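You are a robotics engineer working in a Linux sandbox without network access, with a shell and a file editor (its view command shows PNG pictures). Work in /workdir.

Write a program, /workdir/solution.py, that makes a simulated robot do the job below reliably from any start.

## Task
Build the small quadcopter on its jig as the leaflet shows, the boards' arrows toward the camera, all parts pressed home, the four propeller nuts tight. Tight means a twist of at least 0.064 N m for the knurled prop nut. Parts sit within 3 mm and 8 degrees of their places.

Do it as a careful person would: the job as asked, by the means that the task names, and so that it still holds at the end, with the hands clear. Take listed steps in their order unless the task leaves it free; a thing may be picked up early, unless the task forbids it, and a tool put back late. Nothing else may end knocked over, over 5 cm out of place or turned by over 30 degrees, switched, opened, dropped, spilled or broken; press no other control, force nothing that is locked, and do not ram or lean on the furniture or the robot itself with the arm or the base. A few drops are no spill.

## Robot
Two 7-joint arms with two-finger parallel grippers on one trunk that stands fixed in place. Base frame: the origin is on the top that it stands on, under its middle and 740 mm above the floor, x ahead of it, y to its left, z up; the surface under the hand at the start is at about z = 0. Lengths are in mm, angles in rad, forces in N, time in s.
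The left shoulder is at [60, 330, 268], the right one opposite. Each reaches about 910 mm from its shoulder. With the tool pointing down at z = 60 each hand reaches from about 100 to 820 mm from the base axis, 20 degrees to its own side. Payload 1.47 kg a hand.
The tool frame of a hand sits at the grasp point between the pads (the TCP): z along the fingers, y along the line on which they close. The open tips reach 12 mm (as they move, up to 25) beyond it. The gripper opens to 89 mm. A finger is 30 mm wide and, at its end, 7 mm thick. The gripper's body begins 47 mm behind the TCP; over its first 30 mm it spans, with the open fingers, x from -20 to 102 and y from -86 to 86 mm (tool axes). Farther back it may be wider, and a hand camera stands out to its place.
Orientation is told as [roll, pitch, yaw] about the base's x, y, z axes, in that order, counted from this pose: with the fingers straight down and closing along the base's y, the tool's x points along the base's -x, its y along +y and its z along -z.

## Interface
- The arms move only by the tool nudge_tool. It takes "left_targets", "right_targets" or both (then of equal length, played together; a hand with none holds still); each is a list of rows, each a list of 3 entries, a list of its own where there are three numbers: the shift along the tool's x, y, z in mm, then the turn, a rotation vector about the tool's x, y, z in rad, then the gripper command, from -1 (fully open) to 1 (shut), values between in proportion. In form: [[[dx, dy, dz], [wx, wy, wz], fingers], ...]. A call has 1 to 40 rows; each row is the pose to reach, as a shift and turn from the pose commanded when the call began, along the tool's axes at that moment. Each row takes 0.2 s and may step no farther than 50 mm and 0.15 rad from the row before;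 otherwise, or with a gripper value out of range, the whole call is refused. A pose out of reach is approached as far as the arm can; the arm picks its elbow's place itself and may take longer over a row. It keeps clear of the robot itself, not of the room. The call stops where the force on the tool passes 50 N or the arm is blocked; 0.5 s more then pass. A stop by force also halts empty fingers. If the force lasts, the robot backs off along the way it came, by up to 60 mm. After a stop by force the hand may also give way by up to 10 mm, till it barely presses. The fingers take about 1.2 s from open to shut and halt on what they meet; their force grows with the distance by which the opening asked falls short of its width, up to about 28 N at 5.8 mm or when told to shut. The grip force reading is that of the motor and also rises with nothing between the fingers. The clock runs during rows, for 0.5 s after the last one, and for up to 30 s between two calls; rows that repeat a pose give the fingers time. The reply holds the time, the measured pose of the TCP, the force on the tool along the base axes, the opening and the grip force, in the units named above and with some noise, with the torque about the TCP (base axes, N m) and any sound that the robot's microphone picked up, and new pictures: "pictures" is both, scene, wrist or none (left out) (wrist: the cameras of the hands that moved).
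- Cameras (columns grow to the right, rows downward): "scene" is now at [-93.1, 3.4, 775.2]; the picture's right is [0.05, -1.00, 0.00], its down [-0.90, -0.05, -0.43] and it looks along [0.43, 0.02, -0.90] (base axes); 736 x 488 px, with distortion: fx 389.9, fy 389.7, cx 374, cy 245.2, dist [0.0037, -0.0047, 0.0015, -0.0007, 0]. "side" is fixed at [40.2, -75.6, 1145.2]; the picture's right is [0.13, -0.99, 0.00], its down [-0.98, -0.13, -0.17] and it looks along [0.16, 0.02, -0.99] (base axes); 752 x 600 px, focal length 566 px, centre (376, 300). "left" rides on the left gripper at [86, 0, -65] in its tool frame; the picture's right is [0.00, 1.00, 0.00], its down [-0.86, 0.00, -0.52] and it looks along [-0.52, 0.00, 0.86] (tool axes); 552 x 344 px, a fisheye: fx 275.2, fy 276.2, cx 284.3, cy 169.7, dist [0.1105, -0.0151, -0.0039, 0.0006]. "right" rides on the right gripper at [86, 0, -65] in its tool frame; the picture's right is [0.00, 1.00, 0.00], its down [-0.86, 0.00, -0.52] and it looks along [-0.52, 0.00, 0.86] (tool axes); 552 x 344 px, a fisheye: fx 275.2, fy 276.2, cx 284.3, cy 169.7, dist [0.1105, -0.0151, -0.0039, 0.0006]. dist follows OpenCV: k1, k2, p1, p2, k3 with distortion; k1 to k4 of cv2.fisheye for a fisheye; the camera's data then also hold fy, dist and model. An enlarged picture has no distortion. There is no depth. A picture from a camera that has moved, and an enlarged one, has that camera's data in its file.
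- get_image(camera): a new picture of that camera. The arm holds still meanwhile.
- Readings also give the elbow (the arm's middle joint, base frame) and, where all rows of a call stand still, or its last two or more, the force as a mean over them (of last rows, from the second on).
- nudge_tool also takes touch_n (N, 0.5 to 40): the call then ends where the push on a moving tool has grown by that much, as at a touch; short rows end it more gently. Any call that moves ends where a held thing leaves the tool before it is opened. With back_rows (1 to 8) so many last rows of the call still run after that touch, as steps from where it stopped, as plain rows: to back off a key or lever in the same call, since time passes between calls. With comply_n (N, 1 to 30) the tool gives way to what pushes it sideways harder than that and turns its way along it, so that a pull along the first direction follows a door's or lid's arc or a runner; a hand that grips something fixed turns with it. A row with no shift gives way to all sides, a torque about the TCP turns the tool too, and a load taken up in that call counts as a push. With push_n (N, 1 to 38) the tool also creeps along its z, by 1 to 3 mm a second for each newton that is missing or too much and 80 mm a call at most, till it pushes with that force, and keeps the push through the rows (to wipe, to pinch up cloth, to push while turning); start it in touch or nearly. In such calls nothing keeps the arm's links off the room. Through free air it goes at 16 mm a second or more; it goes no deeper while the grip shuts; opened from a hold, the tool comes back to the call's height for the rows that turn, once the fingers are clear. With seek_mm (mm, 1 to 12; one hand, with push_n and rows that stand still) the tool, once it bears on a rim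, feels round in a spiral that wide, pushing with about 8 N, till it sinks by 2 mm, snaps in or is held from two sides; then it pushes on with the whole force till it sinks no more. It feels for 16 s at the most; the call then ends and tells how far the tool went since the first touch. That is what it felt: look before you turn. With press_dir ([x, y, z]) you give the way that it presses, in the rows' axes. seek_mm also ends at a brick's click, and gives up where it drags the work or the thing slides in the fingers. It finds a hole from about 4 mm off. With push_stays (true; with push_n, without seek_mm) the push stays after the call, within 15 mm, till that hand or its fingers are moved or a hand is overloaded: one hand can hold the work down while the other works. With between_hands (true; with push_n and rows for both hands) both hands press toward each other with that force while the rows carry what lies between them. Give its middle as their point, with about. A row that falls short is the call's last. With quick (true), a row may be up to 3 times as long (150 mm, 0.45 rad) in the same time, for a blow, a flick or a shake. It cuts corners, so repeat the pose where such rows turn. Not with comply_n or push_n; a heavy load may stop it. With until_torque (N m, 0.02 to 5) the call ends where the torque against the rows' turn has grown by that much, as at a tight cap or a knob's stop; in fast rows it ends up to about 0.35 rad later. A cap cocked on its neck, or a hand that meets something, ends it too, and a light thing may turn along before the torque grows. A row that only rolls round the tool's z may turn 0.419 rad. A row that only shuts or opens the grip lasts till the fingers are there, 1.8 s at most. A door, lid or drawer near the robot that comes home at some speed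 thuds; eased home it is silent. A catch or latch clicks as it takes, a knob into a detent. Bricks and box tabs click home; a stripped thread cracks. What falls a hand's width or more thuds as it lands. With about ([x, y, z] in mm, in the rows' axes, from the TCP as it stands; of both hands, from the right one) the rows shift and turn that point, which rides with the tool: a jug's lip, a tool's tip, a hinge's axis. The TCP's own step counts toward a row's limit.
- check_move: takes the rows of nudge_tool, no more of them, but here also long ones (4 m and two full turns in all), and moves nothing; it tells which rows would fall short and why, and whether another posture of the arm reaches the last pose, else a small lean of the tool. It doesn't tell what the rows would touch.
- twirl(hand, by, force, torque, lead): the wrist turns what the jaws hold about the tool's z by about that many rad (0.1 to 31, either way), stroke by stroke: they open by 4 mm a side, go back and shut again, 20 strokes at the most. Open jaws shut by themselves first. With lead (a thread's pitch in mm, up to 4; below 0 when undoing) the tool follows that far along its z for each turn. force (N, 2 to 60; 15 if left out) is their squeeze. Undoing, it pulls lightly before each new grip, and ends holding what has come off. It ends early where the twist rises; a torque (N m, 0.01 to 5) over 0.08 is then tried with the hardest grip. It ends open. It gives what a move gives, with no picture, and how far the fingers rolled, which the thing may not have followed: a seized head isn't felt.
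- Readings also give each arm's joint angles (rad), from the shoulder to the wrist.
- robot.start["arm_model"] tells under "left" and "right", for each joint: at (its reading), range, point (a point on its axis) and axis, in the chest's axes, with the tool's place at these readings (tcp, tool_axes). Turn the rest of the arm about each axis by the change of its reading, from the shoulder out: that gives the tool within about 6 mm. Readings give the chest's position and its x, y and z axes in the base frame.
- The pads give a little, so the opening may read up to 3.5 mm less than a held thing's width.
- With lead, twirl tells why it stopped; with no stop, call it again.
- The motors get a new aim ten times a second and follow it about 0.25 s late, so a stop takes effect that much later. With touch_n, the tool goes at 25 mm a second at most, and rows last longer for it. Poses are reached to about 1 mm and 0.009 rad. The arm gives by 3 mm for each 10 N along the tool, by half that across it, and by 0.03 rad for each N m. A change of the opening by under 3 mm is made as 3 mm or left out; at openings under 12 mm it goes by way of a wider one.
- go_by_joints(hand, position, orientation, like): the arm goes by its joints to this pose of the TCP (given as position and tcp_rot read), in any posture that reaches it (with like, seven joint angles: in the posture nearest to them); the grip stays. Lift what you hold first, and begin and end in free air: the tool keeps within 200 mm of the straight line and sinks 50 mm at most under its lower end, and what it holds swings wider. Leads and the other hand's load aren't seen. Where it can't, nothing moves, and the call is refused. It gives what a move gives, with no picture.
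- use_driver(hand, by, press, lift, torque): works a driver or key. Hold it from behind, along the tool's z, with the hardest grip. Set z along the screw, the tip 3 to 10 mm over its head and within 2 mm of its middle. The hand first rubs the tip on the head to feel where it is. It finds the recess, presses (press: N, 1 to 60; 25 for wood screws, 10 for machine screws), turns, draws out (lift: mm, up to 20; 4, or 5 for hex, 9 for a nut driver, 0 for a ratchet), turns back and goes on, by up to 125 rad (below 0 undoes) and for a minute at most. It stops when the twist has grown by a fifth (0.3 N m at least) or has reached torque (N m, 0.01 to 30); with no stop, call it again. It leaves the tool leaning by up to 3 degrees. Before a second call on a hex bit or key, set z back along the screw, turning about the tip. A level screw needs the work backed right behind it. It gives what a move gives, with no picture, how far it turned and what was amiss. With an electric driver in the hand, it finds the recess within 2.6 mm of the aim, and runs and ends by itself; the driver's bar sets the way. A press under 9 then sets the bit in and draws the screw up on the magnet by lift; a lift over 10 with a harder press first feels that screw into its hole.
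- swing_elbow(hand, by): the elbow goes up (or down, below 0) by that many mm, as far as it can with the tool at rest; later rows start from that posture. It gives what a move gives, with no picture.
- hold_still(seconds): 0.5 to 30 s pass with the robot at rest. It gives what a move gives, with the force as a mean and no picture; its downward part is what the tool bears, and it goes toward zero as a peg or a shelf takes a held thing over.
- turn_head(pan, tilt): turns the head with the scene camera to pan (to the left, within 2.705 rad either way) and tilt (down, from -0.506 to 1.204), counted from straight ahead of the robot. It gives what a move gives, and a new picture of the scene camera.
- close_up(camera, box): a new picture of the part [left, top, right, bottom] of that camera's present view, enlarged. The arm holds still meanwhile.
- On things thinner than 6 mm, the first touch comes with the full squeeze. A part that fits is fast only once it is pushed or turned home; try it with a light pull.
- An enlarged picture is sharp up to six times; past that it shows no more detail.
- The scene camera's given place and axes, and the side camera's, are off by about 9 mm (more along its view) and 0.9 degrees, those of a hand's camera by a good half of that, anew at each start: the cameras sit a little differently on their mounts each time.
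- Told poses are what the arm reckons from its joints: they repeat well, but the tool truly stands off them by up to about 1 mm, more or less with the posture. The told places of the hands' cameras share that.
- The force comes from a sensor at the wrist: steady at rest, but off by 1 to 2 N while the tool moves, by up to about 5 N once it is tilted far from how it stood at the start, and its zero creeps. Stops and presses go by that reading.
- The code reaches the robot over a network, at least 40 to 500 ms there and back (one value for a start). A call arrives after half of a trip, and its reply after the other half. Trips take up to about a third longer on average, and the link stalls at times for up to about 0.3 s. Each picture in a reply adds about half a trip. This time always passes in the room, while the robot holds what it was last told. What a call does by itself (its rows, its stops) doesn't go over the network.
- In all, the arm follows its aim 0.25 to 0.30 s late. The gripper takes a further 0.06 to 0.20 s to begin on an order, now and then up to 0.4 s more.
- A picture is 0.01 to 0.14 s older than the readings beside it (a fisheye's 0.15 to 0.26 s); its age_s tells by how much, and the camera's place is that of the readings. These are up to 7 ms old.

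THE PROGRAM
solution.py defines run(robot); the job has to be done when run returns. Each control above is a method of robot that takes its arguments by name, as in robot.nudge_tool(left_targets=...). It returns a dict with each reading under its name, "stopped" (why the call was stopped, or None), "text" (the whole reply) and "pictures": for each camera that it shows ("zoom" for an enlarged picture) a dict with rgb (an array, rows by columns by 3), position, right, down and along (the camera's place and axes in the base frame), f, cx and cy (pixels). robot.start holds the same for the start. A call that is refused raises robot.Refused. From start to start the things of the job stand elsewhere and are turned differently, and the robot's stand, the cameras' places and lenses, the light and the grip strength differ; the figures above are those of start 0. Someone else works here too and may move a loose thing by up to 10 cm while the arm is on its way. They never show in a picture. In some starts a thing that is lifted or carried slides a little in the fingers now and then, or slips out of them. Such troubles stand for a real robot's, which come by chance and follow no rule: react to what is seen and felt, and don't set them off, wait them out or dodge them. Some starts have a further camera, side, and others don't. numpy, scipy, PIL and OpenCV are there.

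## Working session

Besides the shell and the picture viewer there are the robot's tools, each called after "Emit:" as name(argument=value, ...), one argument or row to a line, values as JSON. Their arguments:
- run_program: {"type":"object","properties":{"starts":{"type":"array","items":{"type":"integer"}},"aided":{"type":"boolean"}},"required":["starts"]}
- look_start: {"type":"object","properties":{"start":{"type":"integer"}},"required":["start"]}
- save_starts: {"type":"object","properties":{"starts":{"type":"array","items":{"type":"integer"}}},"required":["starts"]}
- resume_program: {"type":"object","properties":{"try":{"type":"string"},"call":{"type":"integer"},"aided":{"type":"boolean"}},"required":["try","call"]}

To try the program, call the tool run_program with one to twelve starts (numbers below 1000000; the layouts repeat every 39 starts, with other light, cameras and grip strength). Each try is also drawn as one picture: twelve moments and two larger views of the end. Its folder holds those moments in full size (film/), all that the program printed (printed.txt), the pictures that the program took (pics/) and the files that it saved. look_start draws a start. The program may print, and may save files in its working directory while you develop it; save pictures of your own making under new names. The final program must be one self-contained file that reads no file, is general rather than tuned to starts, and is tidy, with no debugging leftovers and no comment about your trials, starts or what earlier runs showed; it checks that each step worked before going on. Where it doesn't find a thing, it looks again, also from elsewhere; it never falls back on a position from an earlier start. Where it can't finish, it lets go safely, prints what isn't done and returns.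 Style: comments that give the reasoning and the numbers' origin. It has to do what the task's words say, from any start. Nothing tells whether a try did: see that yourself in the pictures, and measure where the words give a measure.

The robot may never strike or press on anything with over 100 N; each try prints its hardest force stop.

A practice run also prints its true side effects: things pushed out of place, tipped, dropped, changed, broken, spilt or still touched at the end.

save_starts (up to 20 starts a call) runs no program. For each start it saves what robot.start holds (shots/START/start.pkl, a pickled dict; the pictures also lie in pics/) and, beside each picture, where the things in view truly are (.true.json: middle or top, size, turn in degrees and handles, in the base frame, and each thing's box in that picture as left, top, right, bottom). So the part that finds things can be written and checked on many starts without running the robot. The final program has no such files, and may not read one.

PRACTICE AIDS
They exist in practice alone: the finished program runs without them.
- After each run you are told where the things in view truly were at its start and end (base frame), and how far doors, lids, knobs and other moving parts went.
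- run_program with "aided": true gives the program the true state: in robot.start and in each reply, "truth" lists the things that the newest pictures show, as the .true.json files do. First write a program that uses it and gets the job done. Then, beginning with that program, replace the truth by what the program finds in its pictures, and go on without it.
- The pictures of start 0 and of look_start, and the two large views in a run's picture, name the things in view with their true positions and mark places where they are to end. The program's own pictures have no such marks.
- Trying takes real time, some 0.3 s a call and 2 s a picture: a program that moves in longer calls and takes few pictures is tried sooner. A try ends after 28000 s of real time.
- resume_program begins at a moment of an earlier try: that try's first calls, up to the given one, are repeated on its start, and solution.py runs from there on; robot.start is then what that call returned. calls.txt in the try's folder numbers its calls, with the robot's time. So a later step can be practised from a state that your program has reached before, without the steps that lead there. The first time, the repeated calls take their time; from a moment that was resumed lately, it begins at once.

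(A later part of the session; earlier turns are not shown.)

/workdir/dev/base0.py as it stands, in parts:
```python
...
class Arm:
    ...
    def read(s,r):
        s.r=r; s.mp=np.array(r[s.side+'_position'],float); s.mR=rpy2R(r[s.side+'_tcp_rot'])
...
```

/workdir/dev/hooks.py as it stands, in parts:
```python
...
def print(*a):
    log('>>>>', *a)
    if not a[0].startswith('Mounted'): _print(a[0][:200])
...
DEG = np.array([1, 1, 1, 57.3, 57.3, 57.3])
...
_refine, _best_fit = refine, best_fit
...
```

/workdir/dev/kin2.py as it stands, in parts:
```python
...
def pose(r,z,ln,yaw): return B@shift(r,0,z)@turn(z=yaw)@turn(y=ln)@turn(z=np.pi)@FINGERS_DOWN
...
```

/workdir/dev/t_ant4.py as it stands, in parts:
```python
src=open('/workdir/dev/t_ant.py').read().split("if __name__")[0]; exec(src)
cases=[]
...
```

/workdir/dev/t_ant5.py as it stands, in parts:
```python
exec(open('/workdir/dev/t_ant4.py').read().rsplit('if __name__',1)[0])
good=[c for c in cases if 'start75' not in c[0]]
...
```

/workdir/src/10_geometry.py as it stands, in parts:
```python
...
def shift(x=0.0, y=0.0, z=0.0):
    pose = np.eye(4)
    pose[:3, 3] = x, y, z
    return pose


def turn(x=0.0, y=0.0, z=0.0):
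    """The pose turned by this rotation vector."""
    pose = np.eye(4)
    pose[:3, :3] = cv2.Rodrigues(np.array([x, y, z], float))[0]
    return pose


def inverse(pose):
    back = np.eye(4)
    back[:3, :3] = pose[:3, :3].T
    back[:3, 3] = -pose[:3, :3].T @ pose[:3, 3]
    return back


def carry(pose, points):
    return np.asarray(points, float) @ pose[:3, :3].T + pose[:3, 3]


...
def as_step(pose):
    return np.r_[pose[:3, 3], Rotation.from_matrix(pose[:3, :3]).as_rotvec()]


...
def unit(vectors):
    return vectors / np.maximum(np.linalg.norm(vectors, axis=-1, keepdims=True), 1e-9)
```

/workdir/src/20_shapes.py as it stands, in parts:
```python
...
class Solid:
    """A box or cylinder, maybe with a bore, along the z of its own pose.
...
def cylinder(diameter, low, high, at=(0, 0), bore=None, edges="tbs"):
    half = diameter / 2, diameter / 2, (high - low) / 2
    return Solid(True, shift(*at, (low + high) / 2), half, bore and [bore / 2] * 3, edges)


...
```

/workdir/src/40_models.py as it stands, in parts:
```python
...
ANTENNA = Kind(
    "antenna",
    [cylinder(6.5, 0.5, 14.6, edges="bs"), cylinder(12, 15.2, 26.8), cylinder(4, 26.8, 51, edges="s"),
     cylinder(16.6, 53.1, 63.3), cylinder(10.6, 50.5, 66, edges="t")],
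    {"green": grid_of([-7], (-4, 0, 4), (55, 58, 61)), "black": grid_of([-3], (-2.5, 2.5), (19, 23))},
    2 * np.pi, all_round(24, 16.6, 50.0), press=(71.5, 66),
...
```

```bash
cd /workdir; export OMP_NUM_THREADS=1 OPENBLAS_NUM_THREADS=1; cat > dev/t_ant6.py <<'E'
exec(open('/workdir/dev/t_ant4.py').read().rsplit('if __name__',1)[0])
full=[cylinder(6.5, 0.7, 15.3, edges="bs"), cylinder(12, 15.3, 27), cylinder(10,27,28.2,edges='t'), cylinder(4, 28.2, 50, edges="s"),
     cylinder(16.6, 52.9, 63), cylinder(10, 50, 66, edges="tb")]
rims=[Solid(s.is_round,s.pose,s.half,s.bore,s.edges.replace('s','')) for s in full]
for name,view,pads,expected,tr in cases:
    out=name
    for shape,slack in ((full,(1.2, 0.5, 1.2, 0.01, 0.1, 0.002)),(full,(.4, 0.5, .4, 0.01, 0.1, 0.002)),(rims,(.4, 0.5, .4, 0.01, 0.1, 0.002))):
        poses = [shift(z=-drop) @ pads @ turn(y=swing) @ inverse(pads) @ expected
                 for drop in (0,2,-2) for swing in (0, -0.07, 0.07, -0.15, 0.15, -0.23, 0.23)]
        fits = [_refine([view], shape, expected, slack, pads, start) for start in poses]
        def step(fit): return as_step(inverse(pads)@fit.pose@inverse(expected)@pads)*DEG
        def tip(fit): return (fit.pose-expected)[:3,3]@unit(pads[:3,0]*[1,1,0])
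        best=max(fits,key=lambda f:f.share); rival=max([f for f in fits if abs(tip(f)-tip(best))>3],key=lambda f:f.share,default=best)
        out+=f' | {best.share:.2f} tip {tip(best):5.1f} sl {step(best)[0]:4.1f} {step(best)[2]:4.1f} riv {rival.share:.2f} {tip(rival):5.1f}'
    print(out, np.round((tr[0]['centre']-carry(expected,ANTENNA.middle))@unit(pads[:3,0]*[1,1,0]),1) if tr else '')
E
time python3 dev/t_ant6.py
```

```text
024_start75/dbg/0550 | 0.87 tip -11.3 sl -0.2  2.5 riv 0.74  -5.9 | 0.85 tip -10.2 sl  0.9  1.4 riv 0.75  -5.6 | 0.78 tip -10.2 sl  1.0  1.4 riv 0.62  -1.2 
025_start53/dbg/0076 | 0.88 tip   0.4 sl -0.7 -0.3 riv 0.70   6.0 | 0.88 tip   0.4 sl -0.5 -0.5 riv 0.68   5.7 | 0.85 tip   0.3 sl -0.5 -0.5 riv 0.60  -4.0 0.4
025_start53/dbg/0079 | 0.84 tip   0.9 sl -0.1 -0.8 riv 0.74  10.3 | 0.84 tip   0.8 sl -0.4 -0.6 riv 0.74   6.1 | 0.87 tip   0.9 sl -0.4 -0.6 riv 0.70  13.3 -0.2
025_start55/dbg/0096 | 0.88 tip   0.7 sl -0.5  0.3 riv 0.69  -2.5 | 0.89 tip   0.7 sl -0.2  0.0 riv 0.65   8.3 | 0.87 tip   0.8 sl -0.1 -0.1 riv 0.50   7.4 -0.5
025_start55/dbg/0099 | 0.92 tip   0.7 sl -0.1  0.4 riv 0.68  -2.7 | 0.92 tip   0.7 sl -0.0  0.3 riv 0.56  11.5 | 0.94 tip   0.7 sl  0.1  0.2 riv 0.65  -2.5 -0.4
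025_start57/dbg/0079 | 0.88 tip   0.7 sl -0.3 -1.0 riv 0.70   6.5 | 0.87 tip   0.6 sl -0.5 -0.8 riv 0.62   6.6 | 0.86 tip   0.5 sl -0.5 -0.8 riv 0.57  -3.9 -1.1
025_start57/dbg/0082 | 0.90 tip   0.8 sl  0.0 -0.6 riv 0.74   6.9 | 0.90 tip   0.7 sl -0.1 -0.5 riv 0.73   8.1 | 0.92 tip   0.6 sl -0.1 -0.5 riv 0.70   7.0 -1.4
025_start75/dbg/0050 | 0.87 tip  -4.1 sl -0.3  1.6 riv 0.66  -0.0 | 0.87 tip  -3.8 sl  0.5  0.9 riv 0.64  -0.4 | 0.87 tip  -3.9 sl  0.5  0.9 riv 0.46  -0.4 -3.7
025_start75/dbg/0053 | 0.90 tip  -0.4 sl  0.2  0.6 riv 0.62   3.5 | 0.88 tip  -0.4 sl  0.3  0.6 riv 0.63  10.4 | 0.92 tip  -0.4 sl  0.3  0.6 riv 0.58  10.6 -2.2
026_start61/dbg/0422 | 0.89 tip   0.6 sl  0.4 -0.2 riv 0.68   4.1 | 0.89 tip   0.6 sl  0.2  0.0 riv 0.63   6.0 | 0.85 tip   0.5 sl  0.1  0.1 riv 0.50   6.2 
026_start61/dbg/0425 | 0.91 tip   1.0 sl -0.4  0.2 riv 0.74  -2.3 | 0.89 tip   1.0 sl -0.3  0.1 riv 0.67  11.9 | 0.91 tip   0.9 sl -0.2  0.1 riv 0.62  -2.4 
026_start68/dbg/0750 | 0.81 tip   0.5 sl  0.4  0.5 riv 0.67   6.7 | 0.81 tip   0.6 sl  0.4  0.4 riv 0.65   5.8 | 0.86 tip   0.6 sl  0.5  0.4 riv 0.52   6.0 
026_start68/dbg/0753 | 0.80 tip   0.4 sl  0.7  0.1 riv 0.61   9.7 | 0.80 tip   0.3 sl  0.5  0.2 riv 0.60   9.7 | 0.82 tip   0.3 sl  0.6  0.2 riv 0.57   6.4 
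028_start58/dbg/0371 | 0.86 tip  -0.6 sl  0.8 -0.4 riv 0.63  10.5 | 0.83 tip  -0.8 sl  0.4  0.0 riv 0.61   2.7 | 0.78 tip  -0.8 sl  0.4  0.1 riv 0.51  -7.1 
028_start58/dbg/0374 | 0.93 tip  -0.1 sl  0.4 -0.2 riv 0.72   6.6 | 0.94 tip  -0.1 sl  0.3 -0.1 riv 0.69   6.8 | 0.90 tip  -0.2 sl  0.3 -0.1 riv 0.54   6.8 
028_start65/dbg/0381 | 0.83 tip   1.3 sl  0.6  0.5 riv 0.72  10.8 | 0.83 tip   1.4 sl  0.5  0.5 riv 0.70   5.3 | 0.83 tip   1.3 sl  0.6  0.5 riv 0.55   5.4 
028_start65/dbg/0384 | 0.86 tip   1.5 sl  0.8 -0.2 riv 0.70   6.9 | 0.86 tip   1.5 sl  0.5 -0.0 riv 0.69  12.2 | 0.89 tip   1.5 sl  0.5  0.0 riv 0.61   7.9 
028_start72/dbg/0325 | 0.81 tip  -0.3 sl -0.6 -0.5 riv 0.69   3.2 | 0.82 tip  -0.3 sl -0.5 -0.6 riv 0.71   2.8 | 0.80 tip  -0.4 sl -0.5 -0.6 riv 0.59   4.5 
028_start72/dbg/0328 | 0.85 tip  -0.5 sl -0.8 -0.3 riv 0.71   2.9 | 0.85 tip  -0.5 sl -0.7 -0.4 riv 0.68   2.7 | 0.88 tip  -0.6 sl -0.7 -0.4 riv 0.65   3.1 
028_start73/dbg/0341 | 0.81 tip   1.2 sl  0.4  1.1 riv 0.69   5.8 | 0.80 tip   1.4 sl  0.6  1.0 riv 0.69   9.3 | 0.80 tip   1.3 sl  0.6  0.9 riv 0.59   5.9 
028_start73/dbg/0345 | 0.75 tip   2.6 sl -0.6 -1.9 riv 0.71   9.2 | 0.81 tip   1.5 sl  0.9  0.8 riv 0.70   5.0 | 0.80 tip   1.4 sl  0.9  0.8 riv 0.56   5.4 
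028_start73/dbg/0349 | 0.77 tip   0.3 sl -1.1  0.8 riv 0.69  10.2 | 0.75 tip   0.7 sl -0.1 -0.1 riv 0.69  10.4 | 0.67 tip   0.1 sl  0.9  1.0 riv 0.59  -7.5 
028_start73/dbg/0353 | 0.85 tip   0.6 sl  1.0  0.8 riv 0.72   6.1 | 0.84 tip   1.1 sl  0.8  0.9 riv 0.72  10.3 | 0.84 tip   0.8 sl  0.9  0.9 riv 0.59  10.5 
028_start73/dbg/0356 | 0.86 tip   0.7 sl  1.0  0.8 riv 0.71  -5.0 | 0.86 tip   0.8 sl  0.9  0.9 riv 0.69  -4.1 | 0.89 tip   0.9 sl  0.9  0.8 riv 0.63   7.5 
real	0m47.912s
user	0m47.726s
sys	0m0.144s
```

```bash
cd /workdir && ls && wc -l src/*.py
```

```text
__pycache__
build.sh
dev
lg.sh
mont.py
pics
runs
shots
solution.py
src
src_v1
start0
states
sub.py
t_tmp.py
tools_montage.py
truth.py
v
    75 src/10_geometry.py
   155 src/20_shapes.py
   224 src/30_vision.py
   212 src/40_models.py
   238 src/45_finding.py
   219 src/50_arm.py
   152 src/55_room.py
   132 src/58_moving.py
   247 src/60_seeing.py
   234 src/70_planning.py
   270 src/75_handling.py
    79 src/80_job.py
  2237 total
```

```bash
cd /workdir && cat src/10_geometry.py src/20_shapes.py src/30_vision.py
```

```text
import collections
import contextlib
import copy
import functools
import heapq
import itertools

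import cv2
import numpy as np
from scipy import ndimage, spatial
from scipy.optimize import least_squares
from scipy.spatial.transform import Rotation

# ---------------------------------------------------------------------------------------------
# Poses: 4x4 matrices, lengths in mm.
# ---------------------------------------------------------------------------------------------

FINGERS_DOWN = np.diag([-1.0, 1.0, -1.0, 1.0])      # the tool's axes at roll = pitch = yaw = 0


def shift(x=0.0, y=0.0, z=0.0):
    pose = np.eye(4)
    pose[:3, 3] = x, y, z
    return pose


def turn(x=0.0, y=0.0, z=0.0):
    """The pose turned by this rotation vector."""
    pose = np.eye(4)
    pose[:3, :3] = cv2.Rodrigues(np.array([x, y, z], float))[0]
    return pose


def inverse(pose):
    back = np.eye(4)
    back[:3, :3] = pose[:3, :3].T
    back[:3, 3] = -pose[:3, :3].T @ pose[:3, 3]
    return back


def carry(pose, points):
    return np.asarray(points, float) @ pose[:3, :3].T + pose[:3, 3]


def as_pose(step):
    """Six numbers (shift, rotation vector) as a pose."""
    return shift(*step[:3]) @ turn(*step[3:])


def as_step(pose):
    return np.r_[pose[:3, 3], Rotation.from_matrix(pose[:3, :3]).as_rotvec()]


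def heading(pose):
    return np.arctan2(pose[1, 0], pose[0, 0])


def lean(pose):
    """Angle between the pose's z axis and the vertical."""
    return np.arccos(np.clip(pose[2, 2], -1.0, 1.0))


def levelled(tool):
    """The orientation with the fingers straight down that closes the same way as this tool."""
    return turn(z=np.arctan2(-tool[0, 1], tool[1, 1])) @ FINGERS_DOWN


def wrap(angle, period=2 * np.pi):
    return (angle + period / 2) % period - period / 2


def unit(vectors):
    return vectors / np.maximum(np.linalg.norm(vectors, axis=-1, keepdims=True), 1e-9)


# ---------------------------------------------------------------------------------------------
# Shapes: every thing is a few boxes and cylinders. They give the edges to look for in a picture,
# tell which edges are hidden, and serve for the clearance checks.
# ---------------------------------------------------------------------------------------------

CORNERS = (1, 1), (1, -1), (-1, -1), (-1, 1)


class Solid:
    """A box or cylinder, maybe with a bore, along the z of its own pose.

    edges names those that show in pictures: t(op), b(ottom), s(ides), h (the bore's upper rim).
    """

    def __init__(self, is_round, pose, half, bore, edges):
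        self.is_round, self.pose, self.edges = is_round, pose, edges
        self.half = np.array(half, float)
        self.bore = None if bore is None else np.array(bore, float)
        self.back = inverse(pose)

    def moved(self, pose):
        return Solid(self.is_round, pose @ self.pose, self.half, self.bore, self.edges)

    def corners(self, margin=0.0):
        """The corners of its hull; a cylinder counts as a twelve-sided prism."""
        angle = np.arange(12) * np.pi / 6
        base = np.c_[np.cos(angle), np.sin(angle)] if self.is_round else np.array(CORNERS)
        return carry(self.pose, np.vstack([np.insert(base, 2, z, 1) for z in (-1, 1)])
                     * (self.half + margin))

    def rim(self, half, z, pitch):
        if self.is_round:
            count = max(8, int(2 * np.pi * half[0] / pitch))
            angle = np.arange(count) * 2 * np.pi / count
            c, s = np.cos(angle), np.sin(angle)
            return [(np.c_[half[0] * c, half[0] * s, np.full(count, z)], np.c_[-s, c, 0 * c])]
        corners = [(half[0] * a, half[1] * b, z) for a, b in ((1, 1), (-1, 1), (-1, -1), (1, -1))]
        return [self._line(corners[i - 1], corners[i], pitch) for i in range(4)]

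    @staticmethod
    def _line(start, end, pitch):
        along = np.subtract(end, start)
        count = max(1, int(np.linalg.norm(along) / pitch - 0.37))
        share = (np.arange(count)[:, None] + 1.0) / (count + 1)
        return start + share * along, np.tile(unit(along), (count, 1))

    def outline(self, eye, pitch):
        """Points on the edges, and the edges' directions, as seen from eye."""
        x, y, z = self.half
        curves = []
        if "t" in self.edges:
            curves += self.rim(self.half, z, pitch)
        if "b" in self.edges:
            curves += self.rim(self.half, -z, pitch)
        if "h" in self.edges:
            curves += self.rim(self.bore, z, pitch)
        if "s" in self.edges:
            feet = [(x, y), (-x, y), (-x, -y), (x, -y)]
            if self.is_round:
                ex, ey, _ = carry(self.back, eye)
                spread = np.arccos(min(1.0, x / max(np.hypot(ex, ey), 1e-6)))
                feet = [(x * np.cos(a), x * np.sin(a))
                        for a in np.arctan2(ey, ex) + np.array([spread, -spread])]
            curves += [self._line((a, b, -z), (a, b, z), pitch) for a, b in feet]
        return [(carry(self.pose, p), t @ self.pose[:3, :3].T) for p, t in curves]

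    def _crossing(self, half, start, ray):
        """Where rays enter and leave the endless prism of this cross-section."""
        if self.is_round:
            a = (ray[:, :2] ** 2).sum(1) + 1e-12
            b = (ray[:, :2] * start[:, :2]).sum(1)
            root = b * b - a * ((start[:, :2] ** 2).sum(1) - half[0] ** 2)
            gap = np.sqrt(np.abs(root)) * np.sign(root)
            return (-b - gap) / a, (-b + gap) / a
        ends = (np.array([-1, 1])[:, None, None] * half[:2] - start[:, :2]) / ray[:, :2]
        return ends.min(0).max(1), ends.max(0).min(1)

    def hides(self, points, eye):
        """Which points the solid hides from eye; it is shrunk a little to spare its own edges."""
        start = carry(self.back, points)
        ray = carry(self.back, eye) - start + 1e-9
        near, far = self._crossing(self.half - 0.05, start, ray)
        ends = (np.array([[-1], [1]]) * (self.half[2] - 0.05) - start[:, 2]) / ray[:, 2]
        near = np.maximum(np.maximum(near, ends.min(0)), 0.0)
        far = np.minimum(np.minimum(far, ends.max(0)), 1.0)
        hit = near < far
        if self.bore is not None:
            enter, leave = self._crossing(self.bore + 0.05, start, ray)
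            hit &= (enter > near) | (leave < far)
        return hit

    def distance(self, points):
        """How far points lie outside the solid (below 0: inside)."""
        p = np.abs(carry(self.back, points))
        if self.is_round:
            radial = np.hypot(p[:, 0], p[:, 1])
            out = np.c_[radial - self.half[0], p[:, 2] - self.half[2]]
            if self.bore is not None:
                out[:, 0] = np.maximum(out[:, 0], self.bore[0] - radial)
        else:
            out = p - self.half
        return np.linalg.norm(np.maximum(out, 0), axis=1) + np.minimum(out.max(1), 0)


def box(length, width, low, high, at=(0, 0), wall=None, edges="tbs"):
    half = np.array([length / 2, width / 2, (high - low) / 2])
    bore = None if wall is None else half - wall
    return Solid(False, shift(*at, (low + high) / 2), half, bore, edges)


def cylinder(diameter, low, high, at=(0, 0), bore=None, edges="tbs"):
    half = diameter / 2, diameter / 2, (high - low) / 2
    return Solid(True, shift(*at, (low + high) / 2), half, bore and [bore / 2] * 3, edges)


def rod(start, end, diameter):
    """A cylinder between two points, reaching a radius beyond each."""
    along = np.subtract(end, start, dtype=float)
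    tip = unit(np.cross([0, 0, 1], along + 1e-6)) * np.arccos(unit(along)[2])
    solid = cylinder(diameter, -diameter / 2, np.linalg.norm(along) + diameter / 2)
    return solid.moved(shift(*start) @ turn(*tip))


def placed(shape, pose):
    return [solid.moved(pose) for solid in shape]


def cloud_of(shape, pitch=2.0):
    """Points all over a shape's surface, about pitch apart."""
    points = []
    for solid in shape:
        spans = [np.linspace(-half, half, int(2 * half / pitch) + 2) for half in solid.half]
        inside = np.stack(np.meshgrid(*spans), -1).reshape(-1, 3)
        if solid.is_round:
            radius = np.hypot(inside[:, :1], inside[:, 1:2]) + 1e-9
            inside[:, :2] *= np.clip(radius, 0 if solid.bore is None else solid.bore[0],
                                     solid.half[0]) / radius
        elif solid.bore is not None:
            inside = inside[(np.abs(inside[:, :2]) >= solid.bore[:2]).any(1)]
        inside = carry(solid.pose, inside)
        inside = inside[solid.distance(inside) > -0.1]
        points.append(inside[np.unique(np.rint(inside * 1.5 / pitch), axis=0, return_index=True)[1]])
    return np.vstack(points)


def visible_edges(shape, eye, pitch, screens=()):
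    """Edge points and directions of a shape that eye sees; screens are other solids in the way."""
    curves = [curve for solid in shape for curve in solid.outline(eye, pitch)]
    points, tangents = (np.vstack(column) for column in zip(*curves))
    seen = np.ones(len(points), bool)
    for solid in list(shape) + list(screens):
        seen &= ~solid.hides(points, eye)
    return points, tangents, seen


# ---------------------------------------------------------------------------------------------
# Measuring: a shape is laid over the edges of enlarged pictures.
# ---------------------------------------------------------------------------------------------

# The logarithms of red / green and blue / green of the table's wood under white light.
WOOD_RATIOS = np.array([0.21, -0.31])
# Middle and half width of a hue in degrees, and its least saturation. Glare pales the boards.
HUES = {"red": (0, 14, 0.42), "orange": (22, 14, 0.68), "yellow": (48, 13, 0.62), "green": (120, 38, 0.1),
        "teal": (173, 24, 0.25), "blue": (218, 25, 0.12), "purple": (278, 32, 0.1)}


def wood_colour(rgb, guess=WOOD_RATIOS, spread=0.12):
    """The softened picture, its colour ratios, and the commonest of them near the guess."""
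    soft = cv2.GaussianBlur(np.asarray(rgb, np.float32), (0, 0), 1.0) + 4
    ratios = np.log(soft[..., ::2] / soft[..., 1:2])
    counts, *bins = np.histogram2d(*(ratios[::2, ::2] - guess).reshape(-1, 2).T,
                                   bins=31, range=[(-0.2, 0.2)] * 2)
    casts = np.stack(np.meshgrid(*[(b[1:] + b[:-1]) / 2 for b in bins], indexing="ij"), -1)
    counts = (ndimage.gaussian_filter(counts, 1.5) + 1) * np.exp(-(casts ** 2).sum(2) / 2 / spread ** 2)
    return soft, ratios, guess + casts.reshape(-1, 2)[counts.argmax()]


class View:
    """An enlarged (so undistorted) picture.

    correction moves the told camera to where it is, screens are solids that block the sight,
    and wood is the table's colour as this camera usually shows it.
    """

    def __init__(self, picture, correction=np.eye(4), screens=(), wood=WOOD_RATIOS):
        told = shift(*picture["position"])
        axes = np.column_stack([picture["right"], picture["down"], picture["along"]])
        told[:3, :3] = Rotation.from_matrix(axes).as_matrix()
        self.pose = correction @ told
        self.eye = self.pose[:3, 3]
        self.f = picture["f"]
        self.centre = np.array([picture["cx"], picture["cy"]]) - 0.5
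        self.rgb = np.asarray(picture["rgb"], np.float32)
        self.size = np.array(self.rgb.shape[1::-1])
        self.smooth = cv2.GaussianBlur(self.rgb, (0, 0), 0.8)
        self.screens, self.wood = list(screens), wood
        self._fields, self._tints = {}, None

    def project(self, points):
        p = (np.asarray(points, float) - self.eye) @ self.pose[:3, :3]
        return self.centre + self.f * p[..., :2] / np.maximum(p[..., 2:], 1.0)

    def on_level(self, pixels, z):
        """The points at height z that show at these pixels."""
        flat = (np.asarray(pixels, float) - self.centre) / self.f
        rays = np.concatenate([flat, np.ones(flat.shape[:-1] + (1,))], -1) @ self.pose[:3, :3].T
        return self.eye + rays * (z - self.eye[2]) / rays[..., 2:]

    def scale(self, point):
        """Pixels for a millimetre at that point."""
        return self.f / np.linalg.norm(point - self.eye)

    def shows(self, pixels, margin=0):
        return np.all((pixels >= margin) & (pixels <= self.size - 1 - margin), axis=-1)

    def lookup(self, mask, points):
        """A mask's values at these points; False outside the picture."""
        pixels = self.project(points)
        u, v = np.moveaxis(np.clip(np.rint(pixels), 0, self.size - 1).astype(int), -1, 0)
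        return mask[v, u] & self.shows(pixels)

    def covered(self, solids, margin=0.0):
        """The mask of what these solids cover, each taken as convex and widened by margin mm."""
        mask = np.zeros(self.size[::-1], np.uint8)
        for solid in solids:
            corners = solid.corners(margin)
            if np.all((corners - self.eye) @ self.pose[:3, 2] > 5):
                hull = cv2.convexHull(np.clip(self.project(corners), -9000, 9000).astype(np.int32))
                cv2.fillConvexPoly(mask, hull, 1)
        return mask > 0

    def sample(self, pixels):
        where = np.asarray(pixels, np.float32)
        grid = where.reshape(-1, where.shape[-2] if where.ndim > 2 else 1, 2)
        colours = cv2.remap(self.smooth, grid, None, cv2.INTER_LINEAR,
                            borderMode=cv2.BORDER_REPLICATE)
        return colours.reshape(where.shape[:-1] + (3,))

    def edge_field(self, shrink):
        """The edges' directions as doubled angles (complex, length up to 1) in a shrunk picture.

        Contrast counts relative to brightness, so that an edge in shadow weighs as much.
        """
        if shrink not in self._fields:
            soft = np.log(cv2.GaussianBlur(self.rgb, (0, 0), 0.4 + 0.45 * shrink) + 20)
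            soft = soft[::shrink, ::shrink]
            gx, gy = (cv2.Sobel(soft, cv2.CV_32F, a, 1 - a, scale=1 / 8) for a in (1, 0))
            weight = 1 / ((gx * gx + gy * gy).sum(2) + 0.05 ** 2)
            self._fields[shrink] = ((gx + 1j * gy) ** 2).sum(2) * weight
        return self._fields[shrink]

    def tint(self, name):
        """The mask of a colour. The table's wood serves as the reference for light and cast."""
        if self._tints is None:
            soft, ratios, table = wood_colour(self.rgb, self.wood, 0.06)
            wood = (np.linalg.norm(ratios - table, axis=2) < 0.13).astype(np.float32)
            small = cv2.resize(np.dstack([wood * soft[..., 1], wood]), None, fx=0.125, fy=0.125,
                               interpolation=cv2.INTER_AREA)
            small = cv2.GaussianBlur(small, (0, 0), 4) + 0.02 * small.mean((0, 1)) + 1e-6
            light = cv2.resize(small[..., 0] / small[..., 1], tuple(self.size))
            balance = np.exp(np.insert(WOOD_RATIOS - table, 1, 0)).astype(np.float32)
            hue, strength, value = cv2.split(cv2.cvtColor(soft * balance, cv2.COLOR_RGB2HSV))
            self._tints = {key: (np.abs(wrap(hue - middle, 360)) < span) & (strength > least)
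                           for key, (middle, span, least) in HUES.items()}
            self._tints.update(pale=(strength < 0.22) & (value > 0.95 * light), wood=wood > 0,
                               black=value < 0.8 * light,
                               dark=((strength < 0.22) | self._tints["blue"]) & (value < 1.05 * light))
        return self._tints[name]

    def edges_of(self, shape, pose, pitch):
        """The shape's visible edge points (its own frame), their pixels and normals."""
        back = inverse(pose)
        points, tangents, seen = visible_edges(shape, carry(back, self.eye), pitch,
                                               placed(self.screens, back))
        pixels = self.project(carry(pose, points))
        run = self.project(carry(pose, points + 0.05 * tangents)) - pixels
        # An edge that points at the camera has no direction in the picture.
        seen &= np.linalg.norm(run, axis=1) > 0.015 * self.scale(pose[:3, 3])
        seen &= self.shows(pixels, 4)
        return points[seen], pixels[seen], unit(run[seen])[:, ::-1] * [1, -1]

    def nearest_edges(self, pixels, normals, reach):
        """For each pixel, how far along its normal the likeliest edge lies (nan: none)."""
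        offsets = np.arange(-int(reach) - 2, int(reach) + 3)
        line = pixels[:, None] + offsets[:, None] * normals[:, None]
        aside = normals[:, None, ::-1] * [1, -1]
        profile = sum(self.sample(line + k * aside) for k in (-2, -1, 0, 1, 2)) / 5
        slope = np.linalg.norm(profile[:, 2:] - profile[:, :-2], axis=2) / 2
        before, here, after = slope[:, :-2], slope[:, 1:-1], slope[:, 2:]
        contrast = here / (profile[:, 2:-2].mean(2) + 20)
        peak = (here > before) & (here >= after) & (contrast > 0.02)
        where = offsets[2:-2] + 0.5 * (after - before) / np.maximum(2 * here - before - after, 1e-6)
        merit = peak * contrast / (contrast + 0.05) * np.exp(-2 * (np.clip(where / reach, -3, 3)) ** 2)
        rows, best = np.arange(len(pixels)), merit.argmax(1)
        return np.where(merit[rows, best] > 0, where[rows, best], np.nan)


def search(view, shape, poses, reach, grain=0.5):
    """Slides each pose over its level by up to reach mm; gives (score, pose), the best first."""
    scale = view.scale(poses[0][:3, 3])
    shrink = max(1, int(round(scale * grain)))
    span = int(reach * scale / shrink) + 1
    field = np.pad(view.edge_field(shrink), span + 1)
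    found = []
    for pose in poses:
        _, pixels, normals = view.edges_of(shape, pose, 4 * grain)
        if len(pixels) < 10:
            continue
        total = np.zeros((2 * span + 1,) * 2, np.complex64)
        wanted = ((normals[:, 0] - 1j * normals[:, 1]) ** 2).astype(np.complex64)
        for (u, v), direction in zip(np.rint(pixels / shrink).astype(int) + 1, wanted):
            total += field[v:v + 2 * span + 1, u:u + 2 * span + 1] * direction
        v, u = np.unravel_index(total.real.argmax(), total.shape)
        middle = carry(pose, np.mean([solid.pose[:3, 3] for solid in shape], 0))
        moved = view.on_level(view.project(middle) + shrink * (np.array([u, v]) - span), middle[2])
        found.append((total.real[v, u] / len(pixels), shift(*(moved - middle)) @ pose))
    return sorted(found, key=lambda entry: -entry[0])


class Fit:
    """A measured pose. share: how much of the outline lies on edges; info: inverse covariance."""

    def __init__(self, pose, share, info):
        self.pose, self.share, self.info = pose, share, info


def refine(views, shape, pose, slack, axes=None, start=None, reaches=(1.6, 1.0, 0.6, 0.4, 0.4), pitch=1.0):
    """Fits the pose to the edges of the views.

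    slack: how far it may lie from the given pose, as three shifts and three turns along axes
    (by default the base's axes at the shape's origin). start: a better first guess.
    reaches: how far, in mm, edges are looked for in each round.
    """
    axes = shift(*pose[:3, 3]) if axes is None else axes
    local, slack = inverse(axes) @ pose, np.asarray(slack, float)
    step = np.zeros(6) if start is None else as_step(inverse(axes) @ start @ inverse(local))
    probes = np.diag([0.02] * 3 + [0.0005] * 3)
    for reach in reaches:
        info, pull, hits, total = np.zeros((6, 6)), np.zeros(6), 0, 0
        for view in views:
            pose = axes @ as_pose(step) @ local
            points, pixels, normals = view.edges_of(shape, pose, pitch)
            if not len(points):
                continue
            scale = view.scale(carry(pose, points.mean(0)))
            span = max(2.0, reach * scale)
            error = view.nearest_edges(pixels, normals, span)
            weight = np.nan_to_num(np.clip(1 - (error / span) ** 2, 0, 1) ** 2)
            hits += np.sum(np.abs(error) < max(1.0, 0.25 * scale))
            total += len(points)
            slopes = np.column_stack([
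                ((view.project(carry(axes @ as_pose(step + probe) @ local, points)) - pixels)
                 * normals).sum(1) / probe.sum() for probe in probes])
            # Neighbouring points share their errors, so each counts as no better than 0.3 mm.
            weight /= max(1.0, 0.3 * scale) ** 2
            info += slopes.T @ (slopes * weight[:, None])
            pull += slopes.T @ (np.nan_to_num(error) * weight)
        share = hits / max(total, 20)
        step = step + np.linalg.solve(info + np.diag(slack ** -2.0), pull - step / slack ** 2)
    return Fit(axes @ as_pose(step) @ local, share, info)


def best_fit(view, shape, poses, reach, slack, axes=None):
    """The fit from the first pose if it convinces; else the best from all, each slid by up to reach.

    One picture hardly tells a shift along its sight, so a fit has to earn each millimetre that
    it lies from the first pose, a sideways one more than one in height.
    """
    def worth(fit):
        x, y, z = (fit.pose - poses[0])[:3, 3]
        return fit.share - 0.04 * np.hypot(x, y) - 0.015 * abs(z)

    fits = [refine([view], shape, poses[0], slack, axes)]
    if fits[0].share < 0.75:
        starts = search(view, shape, poses[:1], reach, 0.3) + search(view, shape, poses[1:] or poses, reach, 0.3)[:4]
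        fits += [refine([view], shape, start, slack, axes) for _, start in starts]
    return max(fits, key=worth)
```

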